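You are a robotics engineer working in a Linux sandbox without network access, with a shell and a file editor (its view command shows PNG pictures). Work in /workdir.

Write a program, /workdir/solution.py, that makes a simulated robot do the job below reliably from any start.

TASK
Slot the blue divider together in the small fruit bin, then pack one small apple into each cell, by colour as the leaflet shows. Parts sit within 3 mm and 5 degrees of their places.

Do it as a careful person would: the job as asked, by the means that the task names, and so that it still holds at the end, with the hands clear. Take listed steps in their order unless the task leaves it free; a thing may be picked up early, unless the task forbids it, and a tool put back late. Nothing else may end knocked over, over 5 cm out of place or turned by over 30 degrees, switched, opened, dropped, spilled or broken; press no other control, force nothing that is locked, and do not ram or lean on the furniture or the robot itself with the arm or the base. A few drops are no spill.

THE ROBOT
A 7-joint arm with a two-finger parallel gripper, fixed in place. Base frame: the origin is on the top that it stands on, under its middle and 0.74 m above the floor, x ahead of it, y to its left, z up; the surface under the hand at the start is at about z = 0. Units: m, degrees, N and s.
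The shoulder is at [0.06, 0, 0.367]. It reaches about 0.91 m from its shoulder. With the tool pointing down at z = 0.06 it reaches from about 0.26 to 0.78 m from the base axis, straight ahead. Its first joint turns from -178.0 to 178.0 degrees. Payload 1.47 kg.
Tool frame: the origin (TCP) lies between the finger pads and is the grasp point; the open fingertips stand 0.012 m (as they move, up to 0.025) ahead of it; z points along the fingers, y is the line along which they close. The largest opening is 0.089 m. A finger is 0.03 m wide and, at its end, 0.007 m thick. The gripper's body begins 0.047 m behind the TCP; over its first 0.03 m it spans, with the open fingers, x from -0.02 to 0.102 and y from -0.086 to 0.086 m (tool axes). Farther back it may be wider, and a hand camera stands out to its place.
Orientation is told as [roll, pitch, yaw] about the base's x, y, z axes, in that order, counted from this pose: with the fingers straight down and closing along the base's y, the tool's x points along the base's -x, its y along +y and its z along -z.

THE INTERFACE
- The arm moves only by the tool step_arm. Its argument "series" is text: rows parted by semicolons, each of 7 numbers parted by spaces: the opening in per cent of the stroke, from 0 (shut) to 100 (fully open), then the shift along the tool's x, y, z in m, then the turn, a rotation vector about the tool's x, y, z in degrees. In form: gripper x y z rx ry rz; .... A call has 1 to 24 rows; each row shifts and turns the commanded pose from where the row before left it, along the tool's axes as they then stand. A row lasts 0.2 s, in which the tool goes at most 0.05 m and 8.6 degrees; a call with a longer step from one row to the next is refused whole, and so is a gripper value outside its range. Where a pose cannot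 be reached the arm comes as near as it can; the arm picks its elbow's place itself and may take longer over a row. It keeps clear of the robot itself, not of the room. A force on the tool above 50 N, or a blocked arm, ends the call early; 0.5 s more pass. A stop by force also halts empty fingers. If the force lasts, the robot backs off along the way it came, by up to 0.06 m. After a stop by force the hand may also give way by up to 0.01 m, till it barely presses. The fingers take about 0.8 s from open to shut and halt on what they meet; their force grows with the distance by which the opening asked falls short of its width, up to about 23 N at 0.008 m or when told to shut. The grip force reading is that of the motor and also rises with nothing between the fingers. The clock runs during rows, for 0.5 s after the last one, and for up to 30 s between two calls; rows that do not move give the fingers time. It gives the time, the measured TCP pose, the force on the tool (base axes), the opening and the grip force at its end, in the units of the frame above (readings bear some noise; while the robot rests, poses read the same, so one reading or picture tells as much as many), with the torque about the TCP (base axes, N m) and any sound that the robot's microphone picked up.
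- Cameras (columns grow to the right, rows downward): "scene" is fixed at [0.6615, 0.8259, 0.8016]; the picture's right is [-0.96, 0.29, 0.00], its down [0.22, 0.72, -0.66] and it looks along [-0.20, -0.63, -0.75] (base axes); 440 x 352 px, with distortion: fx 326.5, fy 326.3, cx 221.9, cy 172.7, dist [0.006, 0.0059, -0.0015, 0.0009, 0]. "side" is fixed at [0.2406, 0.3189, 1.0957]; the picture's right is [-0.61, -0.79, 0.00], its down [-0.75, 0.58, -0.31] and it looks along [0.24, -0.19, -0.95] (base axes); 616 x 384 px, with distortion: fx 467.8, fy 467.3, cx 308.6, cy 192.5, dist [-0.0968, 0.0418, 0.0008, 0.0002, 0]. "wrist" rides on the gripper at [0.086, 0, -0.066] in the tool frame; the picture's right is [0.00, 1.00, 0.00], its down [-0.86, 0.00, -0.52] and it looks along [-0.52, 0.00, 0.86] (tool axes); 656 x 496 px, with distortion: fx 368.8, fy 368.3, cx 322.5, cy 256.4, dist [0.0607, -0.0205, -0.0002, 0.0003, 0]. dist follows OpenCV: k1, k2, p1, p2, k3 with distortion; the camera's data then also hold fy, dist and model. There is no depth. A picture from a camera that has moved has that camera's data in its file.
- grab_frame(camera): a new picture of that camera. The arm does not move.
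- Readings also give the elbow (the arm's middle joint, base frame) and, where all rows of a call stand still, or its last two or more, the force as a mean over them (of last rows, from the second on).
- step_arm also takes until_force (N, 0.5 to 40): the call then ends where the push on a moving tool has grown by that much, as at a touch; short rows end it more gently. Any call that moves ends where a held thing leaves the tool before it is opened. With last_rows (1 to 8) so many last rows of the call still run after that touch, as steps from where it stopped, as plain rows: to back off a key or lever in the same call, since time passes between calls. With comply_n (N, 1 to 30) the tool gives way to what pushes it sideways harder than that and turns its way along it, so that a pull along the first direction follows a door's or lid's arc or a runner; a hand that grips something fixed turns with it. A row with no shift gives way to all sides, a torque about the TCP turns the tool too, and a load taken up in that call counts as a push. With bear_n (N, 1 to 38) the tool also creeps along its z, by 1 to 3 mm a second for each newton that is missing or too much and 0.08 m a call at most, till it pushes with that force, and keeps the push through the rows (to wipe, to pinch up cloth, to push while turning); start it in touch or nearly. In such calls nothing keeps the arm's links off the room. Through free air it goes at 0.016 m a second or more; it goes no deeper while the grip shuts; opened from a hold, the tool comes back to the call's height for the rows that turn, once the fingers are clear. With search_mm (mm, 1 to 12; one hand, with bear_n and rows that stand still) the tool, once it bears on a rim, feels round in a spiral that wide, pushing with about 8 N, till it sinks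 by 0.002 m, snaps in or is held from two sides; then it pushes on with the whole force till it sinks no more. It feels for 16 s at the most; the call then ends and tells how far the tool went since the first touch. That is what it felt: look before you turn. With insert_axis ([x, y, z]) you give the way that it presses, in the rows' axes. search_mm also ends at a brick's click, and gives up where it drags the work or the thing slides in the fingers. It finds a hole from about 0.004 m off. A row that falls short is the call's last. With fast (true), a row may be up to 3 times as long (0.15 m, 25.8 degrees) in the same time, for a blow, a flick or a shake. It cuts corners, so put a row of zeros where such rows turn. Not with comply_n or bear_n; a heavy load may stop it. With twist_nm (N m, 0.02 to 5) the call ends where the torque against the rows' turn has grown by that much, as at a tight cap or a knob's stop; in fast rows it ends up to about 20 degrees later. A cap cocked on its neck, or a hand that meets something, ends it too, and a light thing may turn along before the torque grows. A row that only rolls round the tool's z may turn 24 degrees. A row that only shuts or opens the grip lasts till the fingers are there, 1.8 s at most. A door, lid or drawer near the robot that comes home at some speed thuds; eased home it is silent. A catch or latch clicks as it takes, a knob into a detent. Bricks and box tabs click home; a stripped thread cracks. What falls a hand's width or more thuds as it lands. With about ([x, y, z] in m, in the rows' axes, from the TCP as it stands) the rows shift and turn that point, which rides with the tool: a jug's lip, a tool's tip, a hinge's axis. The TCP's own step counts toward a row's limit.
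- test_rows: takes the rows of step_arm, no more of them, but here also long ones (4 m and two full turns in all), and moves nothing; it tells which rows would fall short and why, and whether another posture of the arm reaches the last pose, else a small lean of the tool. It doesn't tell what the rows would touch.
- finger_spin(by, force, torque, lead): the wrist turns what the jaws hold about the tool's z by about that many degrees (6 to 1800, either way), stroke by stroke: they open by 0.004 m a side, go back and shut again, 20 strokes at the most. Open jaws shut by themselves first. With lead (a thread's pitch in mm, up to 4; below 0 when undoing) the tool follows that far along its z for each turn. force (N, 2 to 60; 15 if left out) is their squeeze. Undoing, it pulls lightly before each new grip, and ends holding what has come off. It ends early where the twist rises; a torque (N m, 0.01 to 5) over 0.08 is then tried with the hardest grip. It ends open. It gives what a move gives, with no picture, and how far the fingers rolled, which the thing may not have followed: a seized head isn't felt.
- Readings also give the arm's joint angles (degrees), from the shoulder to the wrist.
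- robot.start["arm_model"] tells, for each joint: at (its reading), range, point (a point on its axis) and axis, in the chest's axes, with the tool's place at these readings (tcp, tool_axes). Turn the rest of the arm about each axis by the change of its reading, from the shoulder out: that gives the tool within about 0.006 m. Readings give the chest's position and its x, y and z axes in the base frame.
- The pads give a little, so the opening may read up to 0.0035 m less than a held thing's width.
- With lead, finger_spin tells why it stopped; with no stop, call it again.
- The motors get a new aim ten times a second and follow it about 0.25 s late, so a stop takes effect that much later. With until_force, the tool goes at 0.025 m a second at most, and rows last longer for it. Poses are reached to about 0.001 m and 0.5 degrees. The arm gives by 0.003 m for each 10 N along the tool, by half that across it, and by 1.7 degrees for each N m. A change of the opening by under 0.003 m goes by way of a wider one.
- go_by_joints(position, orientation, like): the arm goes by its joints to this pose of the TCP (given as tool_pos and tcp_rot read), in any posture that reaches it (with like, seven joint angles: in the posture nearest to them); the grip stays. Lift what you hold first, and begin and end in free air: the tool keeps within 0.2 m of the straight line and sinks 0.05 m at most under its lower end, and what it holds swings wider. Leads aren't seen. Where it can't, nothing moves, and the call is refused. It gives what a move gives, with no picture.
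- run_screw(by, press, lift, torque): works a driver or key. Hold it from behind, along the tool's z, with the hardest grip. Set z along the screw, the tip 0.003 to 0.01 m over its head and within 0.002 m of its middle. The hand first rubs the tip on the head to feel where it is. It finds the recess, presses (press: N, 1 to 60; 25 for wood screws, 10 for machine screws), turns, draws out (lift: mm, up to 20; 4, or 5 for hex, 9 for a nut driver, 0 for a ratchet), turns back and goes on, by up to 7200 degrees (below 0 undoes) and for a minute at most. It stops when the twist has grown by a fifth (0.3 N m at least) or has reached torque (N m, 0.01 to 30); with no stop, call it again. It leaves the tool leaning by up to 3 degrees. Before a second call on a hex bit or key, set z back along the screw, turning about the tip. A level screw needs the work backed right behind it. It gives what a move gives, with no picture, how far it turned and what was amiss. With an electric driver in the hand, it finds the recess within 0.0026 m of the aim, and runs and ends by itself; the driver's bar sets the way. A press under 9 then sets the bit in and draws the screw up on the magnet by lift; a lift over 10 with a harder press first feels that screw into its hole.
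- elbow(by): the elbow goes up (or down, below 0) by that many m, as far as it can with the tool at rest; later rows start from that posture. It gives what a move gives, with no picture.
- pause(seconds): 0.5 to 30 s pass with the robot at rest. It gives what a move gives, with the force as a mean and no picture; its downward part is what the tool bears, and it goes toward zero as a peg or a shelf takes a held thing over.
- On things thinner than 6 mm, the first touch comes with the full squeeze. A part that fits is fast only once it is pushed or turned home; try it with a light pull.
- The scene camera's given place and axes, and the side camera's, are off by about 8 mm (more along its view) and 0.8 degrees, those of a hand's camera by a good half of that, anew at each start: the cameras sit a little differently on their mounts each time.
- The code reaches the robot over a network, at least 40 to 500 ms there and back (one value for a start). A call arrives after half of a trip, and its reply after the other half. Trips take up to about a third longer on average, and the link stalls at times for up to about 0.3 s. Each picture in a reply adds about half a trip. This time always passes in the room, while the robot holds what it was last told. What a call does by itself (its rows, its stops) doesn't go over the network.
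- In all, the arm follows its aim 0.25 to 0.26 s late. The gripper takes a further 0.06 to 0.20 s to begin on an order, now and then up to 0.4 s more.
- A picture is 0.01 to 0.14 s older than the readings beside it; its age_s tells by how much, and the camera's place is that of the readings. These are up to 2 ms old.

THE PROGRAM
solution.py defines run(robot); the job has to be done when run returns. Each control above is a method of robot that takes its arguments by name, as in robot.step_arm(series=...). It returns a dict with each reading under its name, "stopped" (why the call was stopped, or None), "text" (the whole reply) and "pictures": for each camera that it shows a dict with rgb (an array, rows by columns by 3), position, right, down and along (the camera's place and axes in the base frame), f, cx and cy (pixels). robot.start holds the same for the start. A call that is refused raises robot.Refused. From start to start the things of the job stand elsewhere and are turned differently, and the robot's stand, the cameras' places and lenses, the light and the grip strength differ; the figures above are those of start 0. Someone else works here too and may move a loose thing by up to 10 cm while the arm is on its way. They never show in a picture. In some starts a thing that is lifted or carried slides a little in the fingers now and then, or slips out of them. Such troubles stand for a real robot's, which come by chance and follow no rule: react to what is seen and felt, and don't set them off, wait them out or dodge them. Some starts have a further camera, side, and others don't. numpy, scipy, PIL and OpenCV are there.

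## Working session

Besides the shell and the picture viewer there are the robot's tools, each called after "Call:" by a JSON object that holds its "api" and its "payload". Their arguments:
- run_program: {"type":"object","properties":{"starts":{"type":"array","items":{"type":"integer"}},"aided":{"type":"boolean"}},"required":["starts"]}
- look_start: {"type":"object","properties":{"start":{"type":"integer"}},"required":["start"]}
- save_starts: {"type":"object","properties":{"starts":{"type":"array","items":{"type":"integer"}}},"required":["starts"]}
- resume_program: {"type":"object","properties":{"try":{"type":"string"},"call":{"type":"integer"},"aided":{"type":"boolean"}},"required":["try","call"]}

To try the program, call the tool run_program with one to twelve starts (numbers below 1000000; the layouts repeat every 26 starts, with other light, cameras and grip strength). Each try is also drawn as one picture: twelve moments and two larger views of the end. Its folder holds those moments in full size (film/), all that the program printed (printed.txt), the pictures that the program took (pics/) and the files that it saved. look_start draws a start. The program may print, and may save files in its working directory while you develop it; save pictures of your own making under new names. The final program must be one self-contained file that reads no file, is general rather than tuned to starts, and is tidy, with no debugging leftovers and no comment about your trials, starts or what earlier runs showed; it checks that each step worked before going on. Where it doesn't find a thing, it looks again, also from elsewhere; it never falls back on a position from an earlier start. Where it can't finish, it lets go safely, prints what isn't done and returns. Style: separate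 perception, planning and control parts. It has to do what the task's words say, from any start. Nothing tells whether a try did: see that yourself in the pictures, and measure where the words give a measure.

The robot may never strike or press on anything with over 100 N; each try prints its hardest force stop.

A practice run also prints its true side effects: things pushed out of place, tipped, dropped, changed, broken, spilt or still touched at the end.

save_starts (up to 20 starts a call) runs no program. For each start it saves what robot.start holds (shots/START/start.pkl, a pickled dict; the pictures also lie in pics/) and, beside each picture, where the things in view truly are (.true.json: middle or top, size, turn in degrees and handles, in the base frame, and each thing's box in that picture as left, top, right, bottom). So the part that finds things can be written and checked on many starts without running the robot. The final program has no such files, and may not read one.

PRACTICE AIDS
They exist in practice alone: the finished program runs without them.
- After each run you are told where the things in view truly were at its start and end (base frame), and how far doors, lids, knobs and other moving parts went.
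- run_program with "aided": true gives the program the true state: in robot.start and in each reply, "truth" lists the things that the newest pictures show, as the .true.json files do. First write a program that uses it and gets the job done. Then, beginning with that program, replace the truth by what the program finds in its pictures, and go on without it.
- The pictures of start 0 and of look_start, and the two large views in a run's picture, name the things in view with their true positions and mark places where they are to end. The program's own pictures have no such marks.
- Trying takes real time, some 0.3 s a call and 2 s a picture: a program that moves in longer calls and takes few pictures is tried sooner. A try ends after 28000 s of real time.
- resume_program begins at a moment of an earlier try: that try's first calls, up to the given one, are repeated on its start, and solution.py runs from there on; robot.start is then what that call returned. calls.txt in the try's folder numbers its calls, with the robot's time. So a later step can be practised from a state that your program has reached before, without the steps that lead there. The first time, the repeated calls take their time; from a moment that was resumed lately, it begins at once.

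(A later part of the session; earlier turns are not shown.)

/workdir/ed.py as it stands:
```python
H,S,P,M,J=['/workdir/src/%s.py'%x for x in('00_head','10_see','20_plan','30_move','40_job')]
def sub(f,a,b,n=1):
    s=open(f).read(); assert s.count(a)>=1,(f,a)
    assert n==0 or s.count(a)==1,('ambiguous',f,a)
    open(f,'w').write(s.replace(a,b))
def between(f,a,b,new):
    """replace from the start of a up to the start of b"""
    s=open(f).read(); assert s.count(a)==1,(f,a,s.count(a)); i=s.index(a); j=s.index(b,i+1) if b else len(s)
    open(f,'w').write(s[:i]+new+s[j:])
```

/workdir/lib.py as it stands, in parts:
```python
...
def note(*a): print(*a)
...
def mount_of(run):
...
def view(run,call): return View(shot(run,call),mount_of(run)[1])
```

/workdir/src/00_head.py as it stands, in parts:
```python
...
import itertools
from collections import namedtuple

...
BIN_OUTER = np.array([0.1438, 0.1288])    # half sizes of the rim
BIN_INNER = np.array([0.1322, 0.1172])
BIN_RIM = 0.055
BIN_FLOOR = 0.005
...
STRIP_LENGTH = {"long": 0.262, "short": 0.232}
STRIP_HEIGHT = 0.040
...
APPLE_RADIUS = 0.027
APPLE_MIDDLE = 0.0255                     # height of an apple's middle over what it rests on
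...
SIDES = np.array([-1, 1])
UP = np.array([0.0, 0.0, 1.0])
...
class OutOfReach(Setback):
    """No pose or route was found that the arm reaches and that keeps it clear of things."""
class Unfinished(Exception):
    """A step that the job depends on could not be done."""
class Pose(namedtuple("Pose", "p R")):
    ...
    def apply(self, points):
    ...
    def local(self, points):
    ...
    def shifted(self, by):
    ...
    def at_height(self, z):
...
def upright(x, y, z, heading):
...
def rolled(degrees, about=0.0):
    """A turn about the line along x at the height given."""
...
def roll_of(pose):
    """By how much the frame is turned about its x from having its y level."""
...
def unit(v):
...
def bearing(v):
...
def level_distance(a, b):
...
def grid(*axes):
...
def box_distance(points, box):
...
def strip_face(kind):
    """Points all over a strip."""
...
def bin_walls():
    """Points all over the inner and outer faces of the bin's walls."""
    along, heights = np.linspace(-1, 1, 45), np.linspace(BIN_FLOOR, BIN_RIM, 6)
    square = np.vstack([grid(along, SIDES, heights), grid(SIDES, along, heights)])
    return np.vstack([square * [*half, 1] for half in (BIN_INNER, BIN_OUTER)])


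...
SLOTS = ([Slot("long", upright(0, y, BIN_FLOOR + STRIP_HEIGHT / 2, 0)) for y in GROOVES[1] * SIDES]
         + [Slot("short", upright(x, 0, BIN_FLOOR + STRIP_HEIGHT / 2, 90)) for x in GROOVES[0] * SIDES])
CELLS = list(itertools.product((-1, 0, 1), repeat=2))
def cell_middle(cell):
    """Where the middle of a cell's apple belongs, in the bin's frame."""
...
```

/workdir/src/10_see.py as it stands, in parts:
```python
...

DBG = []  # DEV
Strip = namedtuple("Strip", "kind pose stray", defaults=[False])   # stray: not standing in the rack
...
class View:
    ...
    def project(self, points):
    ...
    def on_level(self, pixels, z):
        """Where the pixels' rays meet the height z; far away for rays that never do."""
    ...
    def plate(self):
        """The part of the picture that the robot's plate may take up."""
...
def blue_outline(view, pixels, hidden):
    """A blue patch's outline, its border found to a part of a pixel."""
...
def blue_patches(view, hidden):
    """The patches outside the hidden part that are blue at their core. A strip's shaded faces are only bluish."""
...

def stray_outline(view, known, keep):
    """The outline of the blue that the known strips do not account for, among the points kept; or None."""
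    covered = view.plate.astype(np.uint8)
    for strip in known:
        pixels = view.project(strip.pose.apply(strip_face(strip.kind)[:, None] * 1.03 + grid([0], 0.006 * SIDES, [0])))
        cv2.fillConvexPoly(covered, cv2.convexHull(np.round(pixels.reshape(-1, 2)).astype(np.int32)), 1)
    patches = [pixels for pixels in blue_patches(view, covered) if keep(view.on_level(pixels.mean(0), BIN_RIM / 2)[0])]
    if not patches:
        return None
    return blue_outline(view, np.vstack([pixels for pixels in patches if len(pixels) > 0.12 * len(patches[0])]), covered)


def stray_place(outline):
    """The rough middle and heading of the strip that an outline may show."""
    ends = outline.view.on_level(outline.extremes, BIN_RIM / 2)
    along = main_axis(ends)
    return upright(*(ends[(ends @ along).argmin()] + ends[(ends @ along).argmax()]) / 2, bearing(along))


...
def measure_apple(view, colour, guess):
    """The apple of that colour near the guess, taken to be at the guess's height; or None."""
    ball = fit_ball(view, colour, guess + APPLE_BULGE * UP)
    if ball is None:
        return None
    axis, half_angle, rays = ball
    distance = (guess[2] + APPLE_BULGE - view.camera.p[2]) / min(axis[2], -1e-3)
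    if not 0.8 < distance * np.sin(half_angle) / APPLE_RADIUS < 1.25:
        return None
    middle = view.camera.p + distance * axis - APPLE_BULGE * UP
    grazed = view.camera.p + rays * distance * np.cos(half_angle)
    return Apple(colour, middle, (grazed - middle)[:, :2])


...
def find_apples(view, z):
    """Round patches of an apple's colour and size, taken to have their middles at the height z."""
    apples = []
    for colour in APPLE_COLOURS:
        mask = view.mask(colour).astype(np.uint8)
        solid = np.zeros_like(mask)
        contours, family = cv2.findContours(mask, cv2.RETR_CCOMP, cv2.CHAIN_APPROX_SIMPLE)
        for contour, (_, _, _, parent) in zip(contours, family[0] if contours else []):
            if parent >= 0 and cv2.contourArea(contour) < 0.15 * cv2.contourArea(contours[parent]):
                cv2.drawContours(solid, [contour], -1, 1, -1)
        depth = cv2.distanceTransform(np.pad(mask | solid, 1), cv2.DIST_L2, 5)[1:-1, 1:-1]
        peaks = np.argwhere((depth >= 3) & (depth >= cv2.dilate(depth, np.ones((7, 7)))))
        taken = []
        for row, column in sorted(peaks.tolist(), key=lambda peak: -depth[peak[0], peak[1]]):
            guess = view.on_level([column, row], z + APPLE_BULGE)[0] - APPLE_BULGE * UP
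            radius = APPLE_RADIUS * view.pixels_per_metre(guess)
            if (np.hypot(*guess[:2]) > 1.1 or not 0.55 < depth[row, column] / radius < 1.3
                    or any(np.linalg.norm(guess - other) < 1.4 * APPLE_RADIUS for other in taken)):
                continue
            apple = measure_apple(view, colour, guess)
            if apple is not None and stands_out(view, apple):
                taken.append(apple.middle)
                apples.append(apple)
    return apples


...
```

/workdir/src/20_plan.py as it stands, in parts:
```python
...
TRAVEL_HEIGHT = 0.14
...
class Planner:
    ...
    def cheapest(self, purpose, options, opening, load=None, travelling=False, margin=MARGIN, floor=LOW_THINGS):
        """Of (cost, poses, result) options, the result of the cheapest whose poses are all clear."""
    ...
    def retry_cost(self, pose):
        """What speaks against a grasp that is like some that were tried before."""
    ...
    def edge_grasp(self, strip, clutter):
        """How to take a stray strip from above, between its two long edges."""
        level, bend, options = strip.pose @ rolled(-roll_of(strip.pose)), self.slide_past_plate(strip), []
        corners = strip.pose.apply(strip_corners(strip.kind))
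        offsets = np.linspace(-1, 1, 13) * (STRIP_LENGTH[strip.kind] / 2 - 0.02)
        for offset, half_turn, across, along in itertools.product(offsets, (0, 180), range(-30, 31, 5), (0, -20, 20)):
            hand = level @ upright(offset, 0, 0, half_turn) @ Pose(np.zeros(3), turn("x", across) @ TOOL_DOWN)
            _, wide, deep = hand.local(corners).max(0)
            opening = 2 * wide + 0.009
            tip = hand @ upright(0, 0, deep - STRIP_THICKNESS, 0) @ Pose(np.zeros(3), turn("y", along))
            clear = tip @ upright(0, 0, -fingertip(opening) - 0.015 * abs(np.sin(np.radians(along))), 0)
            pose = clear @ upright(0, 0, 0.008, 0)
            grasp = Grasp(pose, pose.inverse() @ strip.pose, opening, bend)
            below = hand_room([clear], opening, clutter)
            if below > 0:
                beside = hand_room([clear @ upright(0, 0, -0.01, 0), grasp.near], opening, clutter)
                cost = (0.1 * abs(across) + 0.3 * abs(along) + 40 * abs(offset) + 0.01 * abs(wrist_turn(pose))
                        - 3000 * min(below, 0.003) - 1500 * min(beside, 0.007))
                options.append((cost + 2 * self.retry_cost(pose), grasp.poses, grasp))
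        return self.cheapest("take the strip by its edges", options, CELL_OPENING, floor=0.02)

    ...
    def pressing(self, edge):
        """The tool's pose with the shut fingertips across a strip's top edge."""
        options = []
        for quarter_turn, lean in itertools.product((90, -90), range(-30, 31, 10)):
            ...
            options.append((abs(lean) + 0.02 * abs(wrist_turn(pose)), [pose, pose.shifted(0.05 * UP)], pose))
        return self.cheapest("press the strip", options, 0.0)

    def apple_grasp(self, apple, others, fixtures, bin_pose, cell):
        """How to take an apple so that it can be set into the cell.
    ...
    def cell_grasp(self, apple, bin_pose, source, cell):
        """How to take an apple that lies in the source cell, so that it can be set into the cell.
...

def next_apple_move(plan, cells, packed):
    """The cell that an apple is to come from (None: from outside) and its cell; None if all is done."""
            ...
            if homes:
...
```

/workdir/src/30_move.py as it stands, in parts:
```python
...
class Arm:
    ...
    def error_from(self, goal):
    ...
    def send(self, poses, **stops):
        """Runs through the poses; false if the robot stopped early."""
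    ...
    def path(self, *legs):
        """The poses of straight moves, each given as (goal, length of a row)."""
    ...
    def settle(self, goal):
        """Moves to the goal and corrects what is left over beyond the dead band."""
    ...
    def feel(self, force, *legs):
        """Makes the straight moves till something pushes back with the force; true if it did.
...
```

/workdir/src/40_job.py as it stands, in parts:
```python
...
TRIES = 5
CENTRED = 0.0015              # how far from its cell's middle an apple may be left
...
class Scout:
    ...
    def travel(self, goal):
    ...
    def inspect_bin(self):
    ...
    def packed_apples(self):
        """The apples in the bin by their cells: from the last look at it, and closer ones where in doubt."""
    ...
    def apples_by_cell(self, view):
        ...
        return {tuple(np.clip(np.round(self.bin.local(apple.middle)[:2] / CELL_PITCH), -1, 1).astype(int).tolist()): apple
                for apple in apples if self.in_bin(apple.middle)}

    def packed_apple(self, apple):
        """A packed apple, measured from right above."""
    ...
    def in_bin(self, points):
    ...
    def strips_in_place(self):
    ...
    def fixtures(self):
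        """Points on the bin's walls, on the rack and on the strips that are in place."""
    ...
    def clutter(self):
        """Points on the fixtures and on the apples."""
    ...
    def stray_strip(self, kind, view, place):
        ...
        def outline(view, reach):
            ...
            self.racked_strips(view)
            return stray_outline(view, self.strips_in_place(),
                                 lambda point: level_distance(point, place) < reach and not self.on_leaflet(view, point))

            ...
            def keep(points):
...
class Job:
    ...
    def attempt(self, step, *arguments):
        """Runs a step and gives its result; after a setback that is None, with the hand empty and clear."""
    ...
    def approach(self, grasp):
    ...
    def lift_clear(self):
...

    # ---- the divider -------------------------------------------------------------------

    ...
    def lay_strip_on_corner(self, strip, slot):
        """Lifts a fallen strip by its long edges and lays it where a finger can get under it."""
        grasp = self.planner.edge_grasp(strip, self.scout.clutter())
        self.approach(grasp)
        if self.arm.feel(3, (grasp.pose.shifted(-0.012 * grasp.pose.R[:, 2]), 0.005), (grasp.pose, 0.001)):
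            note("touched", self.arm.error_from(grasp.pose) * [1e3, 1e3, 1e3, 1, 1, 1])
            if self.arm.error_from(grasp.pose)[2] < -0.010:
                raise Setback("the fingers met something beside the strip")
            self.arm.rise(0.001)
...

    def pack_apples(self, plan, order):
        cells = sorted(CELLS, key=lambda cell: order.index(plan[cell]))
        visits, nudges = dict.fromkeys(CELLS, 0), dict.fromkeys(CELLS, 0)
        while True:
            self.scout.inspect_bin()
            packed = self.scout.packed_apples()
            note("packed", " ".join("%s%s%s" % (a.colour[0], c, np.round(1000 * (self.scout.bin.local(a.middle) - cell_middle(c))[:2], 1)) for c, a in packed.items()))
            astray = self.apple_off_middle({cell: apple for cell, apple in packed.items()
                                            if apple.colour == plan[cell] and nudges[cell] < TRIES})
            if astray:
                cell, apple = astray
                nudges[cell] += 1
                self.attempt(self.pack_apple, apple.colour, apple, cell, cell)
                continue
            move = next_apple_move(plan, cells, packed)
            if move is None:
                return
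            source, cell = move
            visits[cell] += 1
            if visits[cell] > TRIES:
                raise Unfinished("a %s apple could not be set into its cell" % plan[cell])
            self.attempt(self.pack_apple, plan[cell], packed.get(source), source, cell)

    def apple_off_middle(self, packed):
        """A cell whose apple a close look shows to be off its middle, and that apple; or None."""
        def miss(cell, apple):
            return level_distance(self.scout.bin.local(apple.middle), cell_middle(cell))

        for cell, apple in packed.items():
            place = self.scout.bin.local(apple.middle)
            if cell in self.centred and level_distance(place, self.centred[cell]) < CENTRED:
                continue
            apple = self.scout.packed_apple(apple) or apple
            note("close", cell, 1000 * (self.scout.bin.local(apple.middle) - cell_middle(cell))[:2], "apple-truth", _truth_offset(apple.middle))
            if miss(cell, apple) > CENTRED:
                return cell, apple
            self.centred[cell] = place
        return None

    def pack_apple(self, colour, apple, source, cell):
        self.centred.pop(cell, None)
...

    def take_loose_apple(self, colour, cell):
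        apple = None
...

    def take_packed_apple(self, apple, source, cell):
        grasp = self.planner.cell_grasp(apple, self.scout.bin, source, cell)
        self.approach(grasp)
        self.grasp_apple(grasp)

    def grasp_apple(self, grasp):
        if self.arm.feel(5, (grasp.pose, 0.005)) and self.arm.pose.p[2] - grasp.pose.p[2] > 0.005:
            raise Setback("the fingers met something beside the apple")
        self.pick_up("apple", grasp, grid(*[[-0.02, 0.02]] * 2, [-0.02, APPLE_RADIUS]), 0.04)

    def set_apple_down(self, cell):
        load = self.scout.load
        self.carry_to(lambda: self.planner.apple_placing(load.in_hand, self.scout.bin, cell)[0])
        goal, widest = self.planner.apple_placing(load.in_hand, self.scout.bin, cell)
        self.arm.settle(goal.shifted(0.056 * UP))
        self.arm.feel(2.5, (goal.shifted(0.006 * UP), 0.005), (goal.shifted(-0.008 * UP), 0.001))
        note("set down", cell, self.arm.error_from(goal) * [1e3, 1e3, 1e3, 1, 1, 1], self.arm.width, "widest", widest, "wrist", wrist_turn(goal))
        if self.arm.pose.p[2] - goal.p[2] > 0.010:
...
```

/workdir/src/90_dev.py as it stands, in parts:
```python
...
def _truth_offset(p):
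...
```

```bash
cd /workdir && cp -r src src_bak_027 && python3 - <<'EOF'
from ed import *
sub(H,'''    """Points all over the inner and outer faces of the bin's walls."""''','''    """Points all over the inner and outer faces of the bin's walls, and on the ribs of its grooves."""''')
sub(H,'''    return np.vstack([square * [*half, 1] for half in (BIN_INNER, BIN_OUTER)])
''','''    ribs = [slot.pose.apply(grid((STRIP_LENGTH[slot.kind] / 2 - 0.007) * SIDES, 0.005 * SIDES, [-0.02, 0, 0.02])) for slot in SLOTS]
    return np.vstack([square * [*half, 1] for half in (BIN_INNER, BIN_OUTER)] + ribs)
''')
# rim as an occluder
between(S,'def stray_outline(','def stray_place(','''def stray_outline(view, known, bin_pose, keep):
    """The outline of the blue that the known strips do not account for, at the places kept; or None."""
    def pixels_of(points):
        return np.round(view.project(points.reshape(-1, 3))).astype(np.int32)

    covered = view.plate.astype(np.uint8)
    for strip in known:
        slab = strip.pose.apply(strip_face(strip.kind)[:, None] * 1.03 + grid([0], 0.006 * SIDES, [0]))
        cv2.fillConvexPoly(covered, cv2.convexHull(pixels_of(slab)), 1)
    patches = [pixels for pixels in blue_patches(view, covered) if keep(view.on_level(pixels.mean(0), BIN_RIM / 2)[0])]
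    if not patches:
        return None
    rim = np.array([[-1, -1], [-1, 1], [1, 1], [1, -1]])
    cv2.fillPoly(covered, [pixels_of(bin_pose.apply(np.column_stack([rim * half, [BIN_RIM] * 4])))
                           for half in (BIN_INNER, BIN_OUTER)], 1)
    return blue_outline(view, np.vstack([pixels for pixels in patches if len(pixels) > 0.12 * len(patches[0])]), covered)


''')
sub(J,'stray_outline(view, self.strips_in_place(),\n','stray_outline(view, self.strips_in_place(), self.bin,\n')
# perched apples
sub(S,'''    """The apple of that colour near the guess, taken to be at the guess's height; or None."""''',
'''    """The apple of that colour near the guess, or None.

    It is taken to be at the guess's height, unless it looks so large from close by that it must lie on something.
    """''')
sub(S,'''    if not 0.8 < distance * np.sin(half_angle) / APPLE_RADIUS < 1.25:
        return None
''','''    size = distance * np.sin(half_angle) / APPLE_RADIUS
    SIZES.append((distance, size))  # DEV
    if not 0.8 < size < 1.45:
        return None
    if size > 1.17 and distance < 0.26:
        distance /= size
''')
sub(S,'DBG = []  # DEV','DBG, SIZES = [], []  # DEV')
sub(S,'not 0.55 < depth[row, column] / radius < 1.3','not 0.55 < depth[row, column] / radius < 1.4')
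sub(J,'''                for apple in apples if self.in_bin(apple.middle)}''','''                for apple in sorted(apples, key=lambda apple: len(apple.outline)) if self.in_bin(apple.middle)}''')
between(P,'def next_apple_move(','@@@END' ,'') if False else None
s=open(P).read(); i=s.index('def next_apple_move(')
open(P,'w').write(s[:i]+'''def roomier_place(strip, clutter):
    """A shift that takes a lying strip's middle farther from what stands round it."""
    level = strip.pose @ rolled(-roll_of(strip.pose))
    points = level.local(clutter)
    standing = points[points[:, 2] > 0.005] * [1, 1, 0]
    half = np.array([STRIP_LENGTH[strip.kind] / 2 - 0.003, STRIP_HEIGHT / 2 - 0.003, 1])
    shifts = [by for by in grid([-0.06, 0, 0.06], np.linspace(-0.03, 0.03, 7), [0])
              if by.any() and box_distance(standing - np.linspace(by / 2, by, 4)[:, None], (-half, half)).min(initial=1) > 0]
    if not shifts:
        raise OutOfReach("the strip is hemmed in")
    return level.R @ max(shifts, key=lambda by: np.linalg.norm(standing - by, axis=1).min(initial=1))


def is_perched(apple):
    return apple.middle[2] > BIN_FLOOR + APPLE_MIDDLE + 0.015


def next_apple_move(plan, cells, packed, off_middle):
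    """The cell that an apple is to come from (None: from outside) and its cell; None if all is done."""
    free = [cell for cell in cells if cell not in packed]
    for cell, apple in packed.items():
        homes = [home for home in free if plan[home] == apple.colour]
        if is_perched(apple) and free:
            return cell, (homes + free)[0]
        if apple.colour != plan[cell] and homes:
            return cell, homes[0]
        if cell in off_middle:
            return cell, cell
    if free:
        return None, free[0]
    if any(apple.colour != plan[cell] for cell, apple in packed.items()):
        raise Unfinished("apples of the wrong colour fill each other's cells")
    return None


''')
sub(P,'''                options.append((cost + 2 * self.retry_cost(pose), grasp.poses, grasp))
''','''                options += [(cost + 2 * self.retry_cost(pose), grasp.poses, grasp)] * bool(beside > 0.002 and self.retry_cost(pose) < 4)
''')
sub(P,'''        """The tool's pose with the shut fingertips across a strip's top edge."""''','''        """The tool's pose with the shut fingertips on a frame's origin, across its x."""''')
sub(P,'self.cheapest("press the strip", options, 0.0)','self.cheapest("press on it", options, 0.0, floor=0.02)')
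between(J,'''    def pack_apples(self, plan, order):''','''    def take_loose_apple(''','''    def pack_apples(self, plan, order):
        cells = sorted(CELLS, key=lambda cell: order.index(plan[cell]))
        moves = Counter()
        while True:
            packed = self.review_cells()
            off_middle = [cell for cell in packed if cell not in self.centred and moves[cell, cell] < TRIES]
            move = next_apple_move(plan, cells, packed, off_middle)
            if move is None:
                break
            moves[move] += 1
            if moves[move] > TRIES:
                raise Unfinished("a %s apple could not be set into its cell" % plan[move[1]])
            self.attempt(self.pack_apple, plan, packed, *move)
        if len(self.centred) < len(CELLS):
            raise Unfinished("an apple does not stay in the middle of its cell")

    def review_cells(self):
        """The apples in the bin by their cells; those not known to be centred are measured from close by."""
        self.scout.inspect_bin()
        packed = self.scout.packed_apples()
        note("packed", " ".join("%s%s%s" % (a.colour[0], c, np.round(1000 * (self.scout.bin.local(a.middle) - cell_middle(c))[:2], 1)) for c, a in packed.items()))
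        places = {cell: self.scout.bin.local(apple.middle) for cell, apple in packed.items()}
        self.centred = {cell: place for cell, place in self.centred.items()
                        if cell in places and level_distance(place, places[cell]) < CENTRED}
        for cell in [cell for cell in packed if cell not in self.centred]:
            packed[cell] = self.scout.packed_apple(packed[cell]) or packed[cell]
            note("close", cell, 1000 * (self.scout.bin.local(packed[cell].middle) - cell_middle(cell)), "apple-truth", _truth_offset(packed[cell].middle))
            if level_distance(self.scout.bin.local(packed[cell].middle), cell_middle(cell)) < CENTRED:
                self.centred[cell] = places[cell]
        return packed

    def pack_apple(self, plan, packed, source, cell):
        self.centred.pop(source, None)
        if source is None:
            self.take_loose_apple(plan[cell], cell)
        else:
            self.take_packed_apple(packed[source], source, cell)
        self.set_apple_down(cell)

''')
between(J,'''    def take_packed_apple(''','''    def grasp_apple(''','''    def take_packed_apple(self, apple, source, cell):
        """Takes an apple that is in the bin. One that leaves the fingers no room is rolled from the walls."""
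        try:
            if is_perched(apple):
                grasp = self.planner.apple_grasp(apple, [], self.scout.fixtures(), self.scout.bin, cell)
            else:
                grasp = self.planner.cell_grasp(apple, self.scout.bin, source, cell)
            self.approach(grasp)
            self.grasp_apple(grasp)
        except Setback:
            inward = (self.scout.bin.apply(cell_middle(source)) - apple.middle) * [1, 1, 0]
            if self.scout.load is None and not is_perched(apple) and np.linalg.norm(inward) > 0.005:
                self.lift_clear()
                self.drag(apple.middle - inward / 2 + 0.03 * UP, 2 * inward)
            raise

''')
sub(J,'''    # ---- the divider ---''','''    def drag(self, spot, shift):
        """Presses the shut fingertips lightly on a thing's top and draws them along."""
        goal = self.planner.pressing(upright(*spot, bearing(shift) + 90))
        self.arm.opening = 0
        self.scout.travel(goal.at_height(TRAVEL_HEIGHT))
        self.arm.settle(goal.shifted(0.05 * UP))
        if self.arm.feel(2.5, (goal.shifted(0.008 * UP), 0.005), (goal.shifted(-0.012 * UP), 0.001)):
            note("!! DRAG", self.arm.error_from(goal) * [1e3, 1e3, 1e3, 1, 1, 1], shift)
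            self.arm.send(self.arm.path((self.arm.aim.shifted(shift), 0.002)), bear_n=3)
        self.lift_clear()

    # ---- the divider ---''')
sub(J,'''        grasp = self.planner.edge_grasp(strip, self.scout.clutter())
''','''        try:
            grasp = self.planner.edge_grasp(strip, self.scout.clutter())
        except OutOfReach:
            shift = roomier_place(strip, self.scout.clutter())
            return self.drag(strip.pose.p + 0.006 * unit(shift), shift)
''')
sub(H,'from collections import namedtuple','from collections import Counter, namedtuple')
EOF
cat > /tmp/z1.py <<'EOF'
import sys,re,os
sys.path.insert(0,'/workdir')
from lib import *
from multiprocessing import Pool
def job(a):
    run,c=a
    v=view(run,c); SIZES.clear(); B=mount_of(run)[0]
    A=find_apples(v,B.p[2]+0.030)
    out=[]
    for a in A:
        SIZES.clear(); measure_apple(v,a.colour,np.array([*a.middle[:2],0.03]))
        out+=[(run,c,a.colour,d,s,a.middle[2]) for d,s in SIZES]
    return out
A=[]
for d in sorted(glob.glob('/workdir/runs/027_*')):
    cs=[int(l[1:].split()[0]) for l in open(d+'/log.txt') if re.search(r'\] (close|apple|packed) ',l)]
    A+=[(os.path.basename(d),c) for c in cs]
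with Pool(2) as p: R=sum(p.map(job,A),[])
for near in (True,False):
    s=np.array([r[4] for r in R if (r[3]<0.26)==near]); print(near,len(s),np.percentile(s,[0,1,10,50,90,99,100]).round(3))
for r in R:
    if r[4]>1.13: print(r[0][-5:],r[1],r[2],np.round(r[3:],3))
EOF
python3 /tmp/z1.py
```

```text
True 303 [0.813 0.824 0.907 0.983 1.005 1.019 1.034]
False 339 [0.812 0.818 0.867 0.967 1.    1.125 1.219]
52057 460 yellow [0.35  1.219 0.03 ]
52057 468 yellow [0.348 1.144 0.03 ]
52057 475 yellow [0.348 1.133 0.03 ]
52077 472 green [0.522 1.13  0.03 ]
```

```bash
cd /workdir && ls && wc -l src/*.py && cat mk.sh mkdrop.sh mkres.sh && cat src/00_head.py
```

```text
__pycache__
dev
dig.sh
ed.py
lg.sh
lib.py
mk.sh
mkdrop.sh
mkres.sh
mont.py
pics
runs
shots
show.py
slides.py
solution.py
src
src_bak_021
src_bak_027
start0
truth.py
   207 src/00_head.py
   636 src/10_see.py
   556 src/20_plan.py
   113 src/30_move.py
   644 src/40_job.py
    51 src/90_dev.py
  2207 total
#!/bin/bash
cd /workdir; cat src/[0-8]*.py src/90_dev.py > solution.py; python3 -m py_compile solution.py
#!/bin/bash
# usage: mkdrop.sh 'python lines defining SEED, DROPS'
cd /workdir; (cat src/[0-8]*.py src/90_dev.py dev/drop.py; echo; echo "$1") > solution.py; python3 -m py_compile solution.py
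#!/bin/bash
cd /workdir; (cat src/[0-8]*.py src/90_dev.py dev/resume.py; echo "CALL=$1") > solution.py; python3 -m py_compile solution.py
"""Slot the divider together in the fruit bin and pack the apples as the leaflet shows.

The parts of this file: shapes of the things, perception, planning, control, the job.
Units are metres, degrees and newtons; places are in the base frame unless told otherwise.
"""
import contextlib
import functools
import itertools
from collections import Counter, namedtuple

import cv2
import numpy as np
from scipy.ndimage import map_coordinates
from scipy.optimize import least_squares, minimize
from scipy.spatial.transform import Rotation

# ======================================================================================
# Shapes of the things
# ======================================================================================

# The bin's frame: origin under its middle, x along its long sides.
BIN_OUTER = np.array([0.1438, 0.1288])    # half sizes of the rim
BIN_INNER = np.array([0.1322, 0.1172])
BIN_RIM = 0.055
BIN_FLOOR = 0.005
GROOVES = np.array([0.044, 0.039])        # their distances from the middle
CELL_PITCH = np.array([0.0884, 0.0784])

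# A strip's frame: origin in its middle, x along it, z up.
STRIP_LENGTH = {"long": 0.262, "short": 0.232}
STRIP_HEIGHT = 0.040
STRIP_THICKNESS = 0.003
STRIP_CHAMFER = (0.003, 0.005)
NOTCHES = {"long": (0.044, 1), "short": (0.039, -1)}     # from the middle; in the top or bottom edge
RACK_FLOOR = 0.010

APPLE_RADIUS = 0.027
APPLE_MIDDLE = 0.0255                     # height of an apple's middle over what it rests on
APPLE_BULGE = 0.0045                      # it is widest this far above its middle
TRAY_FLOOR = 0.004
APPLE_COLOURS = ("red", "yellow", "green")

# The leaflet's frame: origin in the middle of its foot, x to the reader's right, y away from
# the reader. Places on its sheet are (to the right, up the sheet).
LEAFLET_WIDTH, LEAFLET_SHEET, LEAFLET_DEPTH, LEAFLET_LEAN = 0.420, 0.308, 0.199, 30.7
SKETCHES = [(x, 0.196) for x in (-0.1505, -0.05, 0.05, 0.1505)] + [(-0.1505, 0.065), (0.05, 0.077)]
SKETCH_SIDES = np.array([[0.032, -0.0112], [0.0135, 0.025]])     # half sides of a sketched bin
CLOSE_UP, CLOSE_UP_HALF = np.array([-0.05, 0.0645]), np.array([0.049, 0.049])
PLAN, PLAN_HALF = np.array([0.151, 0.071]), np.array([0.045, 0.040])   # the picture "from above"
STEP_ICONS = ((0.187, 0.2635), (-0.115, 0.132), (-0.0145, 0.132))      # the apple steps' parts

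# Boxes, given by their lowest and highest corners.
PLATE = ((-0.140, -0.126, 0.068), (0.140, 0.217, 0.102))      # the arm stands on it
POLE = ((-0.130, 0.120, 0.0), (-0.035, 0.215, 1.2))
COLUMN = ((-0.010, -0.075, 0.0), (0.130, 0.075, 0.44))

LOW_THINGS = 0.060                        # all but the leaflet and the robot end below this

SIDES = np.array([-1, 1])
UP = np.array([0.0, 0.0, 1.0])
TOOL_DOWN = np.diag([-1.0, 1.0, -1.0])


class Setback(Exception):
    """A step did not work out; it may be tried again after a new look."""


class OutOfReach(Setback):
    """No pose or route was found that the arm reaches and that keeps it clear of things."""


class Unfinished(Exception):
    """A step that the job depends on could not be done."""


class Pose(namedtuple("Pose", "p R")):
    """A frame: its origin, and its axes as columns."""

    def apply(self, points):
        return np.asarray(points, float) @ self.R.T + self.p

    def local(self, points):
        return (np.asarray(points, float) - self.p) @ self.R

    def __matmul__(self, other):
        return Pose(self.apply(other.p), self.R @ other.R)

    def inverse(self):
        return Pose(-self.p @ self.R, self.R.T)

    def shifted(self, by):
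        return Pose(self.p + by, self.R)

    def at_height(self, z):
        return self.shifted((z - self.p[2]) * UP)

    @property
    def heading(self):
        return bearing(self.R[:, 0])


def turn_by(vector):
    return cv2.Rodrigues(np.radians(np.asarray(vector, float)))[0]


def turn(axis, degrees):
    return turn_by(degrees * np.eye(3)["xyz".index(axis)])


def turn_between(a, b):
    """The rotation vector, in a's axes, that takes the axes a to b."""
    return Rotation.from_matrix(a.T @ b).as_rotvec(degrees=True)


def upright(x, y, z, heading):
    return Pose(np.array([x, y, z], float), turn("z", heading))


def rolled(degrees, about=0.0):
    """A turn about the line along x at the height given."""
    return Pose(about * UP, turn("x", degrees)) @ upright(0, 0, -about, 0)


def roll_of(pose):
    """By how much the frame is turned about its x from having its y level."""
    return np.degrees(np.arctan2(pose.R[2, 1], pose.R[2, 2]))


def unit(v):
    return v / np.linalg.norm(v, axis=-1, keepdims=True)


def bearing(v):
    return np.degrees(np.arctan2(v[1], v[0]))


def wrap(degrees):
    return (degrees + 180.0) % 360.0 - 180.0


def level_distance(a, b):
    return float(np.linalg.norm((a - b)[:2]))


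def turned_like(pose, other):
    """The pose, or the same turned half round, whichever heads more like the other."""
    return pose @ upright(0, 0, 0, 180 * (abs(wrap(pose.heading - other.heading)) > 90))


def grid(*axes):
    return np.array(list(itertools.product(*axes)), float)


def box_distance(points, box):
    low, high = np.array(box)
    over = np.maximum(low - points, points - high)
    return np.linalg.norm(np.maximum(over, 0), axis=-1) + np.minimum(over.max(-1), 0)


def bin_corners():
    rim = grid(BIN_OUTER[0] * SIDES, BIN_OUTER[1] * SIDES, [BIN_RIM])
    return np.vstack([rim, rim * [0.98, 0.98, 0.0]])


def strip_corners(kind):
    x, z, (dx, dz) = STRIP_LENGTH[kind] / 2, STRIP_HEIGHT / 2, STRIP_CHAMFER
    faces = [-STRIP_THICKNESS / 2, STRIP_THICKNESS / 2]
    return np.vstack([grid([-x, x], faces, [dz - z, z - dz]), grid([dx - x, x - dx], faces, [-z, z])])


def strip_face(kind):
    """Points all over a strip."""
    return grid(STRIP_LENGTH[kind] * np.linspace(-0.5, 0.5, 45), [0], STRIP_HEIGHT * np.linspace(-0.5, 0.5, 5))


def bin_walls():
    """Points all over the inner and outer faces of the bin's walls, and on the ribs of its grooves."""
    along, heights = np.linspace(-1, 1, 45), np.linspace(BIN_FLOOR, BIN_RIM, 6)
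    square = np.vstack([grid(along, SIDES, heights), grid(SIDES, along, heights)])
    ribs = [slot.pose.apply(grid((STRIP_LENGTH[slot.kind] / 2 - 0.007) * SIDES, 0.005 * SIDES, [-0.02, 0, 0.02])) for slot in SLOTS]
    return np.vstack([square * [*half, 1] for half in (BIN_INNER, BIN_OUTER)] + ribs)


def rack_slot():
    """Points on the rack's floor and posts round a strip that stands in it, in the strip's frame."""
    floor = grid(np.linspace(-0.095, 0.095, 33), np.linspace(-0.024, 0.024, 9), [0])
    posts = grid(np.outer(SIDES, [0.07, 0.08, 0.09]).ravel(), np.linspace(-0.01, 0.01, 5), [0.008, 0.016])
    return np.vstack([floor, posts]) - STRIP_HEIGHT / 2 * UP


def on_sheet(places):
    """Places on the leaflet's sheet as points in the leaflet's frame."""
    lean = np.radians(LEAFLET_LEAN)
    return np.asarray(places, float) @ np.array([[1, 0, 0], [0, np.sin(lean), np.cos(lean)]])


Slot = namedtuple("Slot", "kind pose")    # where a strip belongs, in the bin's frame
SLOTS = ([Slot("long", upright(0, y, BIN_FLOOR + STRIP_HEIGHT / 2, 0)) for y in GROOVES[1] * SIDES]
         + [Slot("short", upright(x, 0, BIN_FLOOR + STRIP_HEIGHT / 2, 90)) for x in GROOVES[0] * SIDES])
CELLS = list(itertools.product((-1, 0, 1), repeat=2))


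def cell_middle(cell):
    """Where the middle of a cell's apple belongs, in the bin's frame."""
    return np.append(CELL_PITCH * cell, BIN_FLOOR + APPLE_MIDDLE)
```

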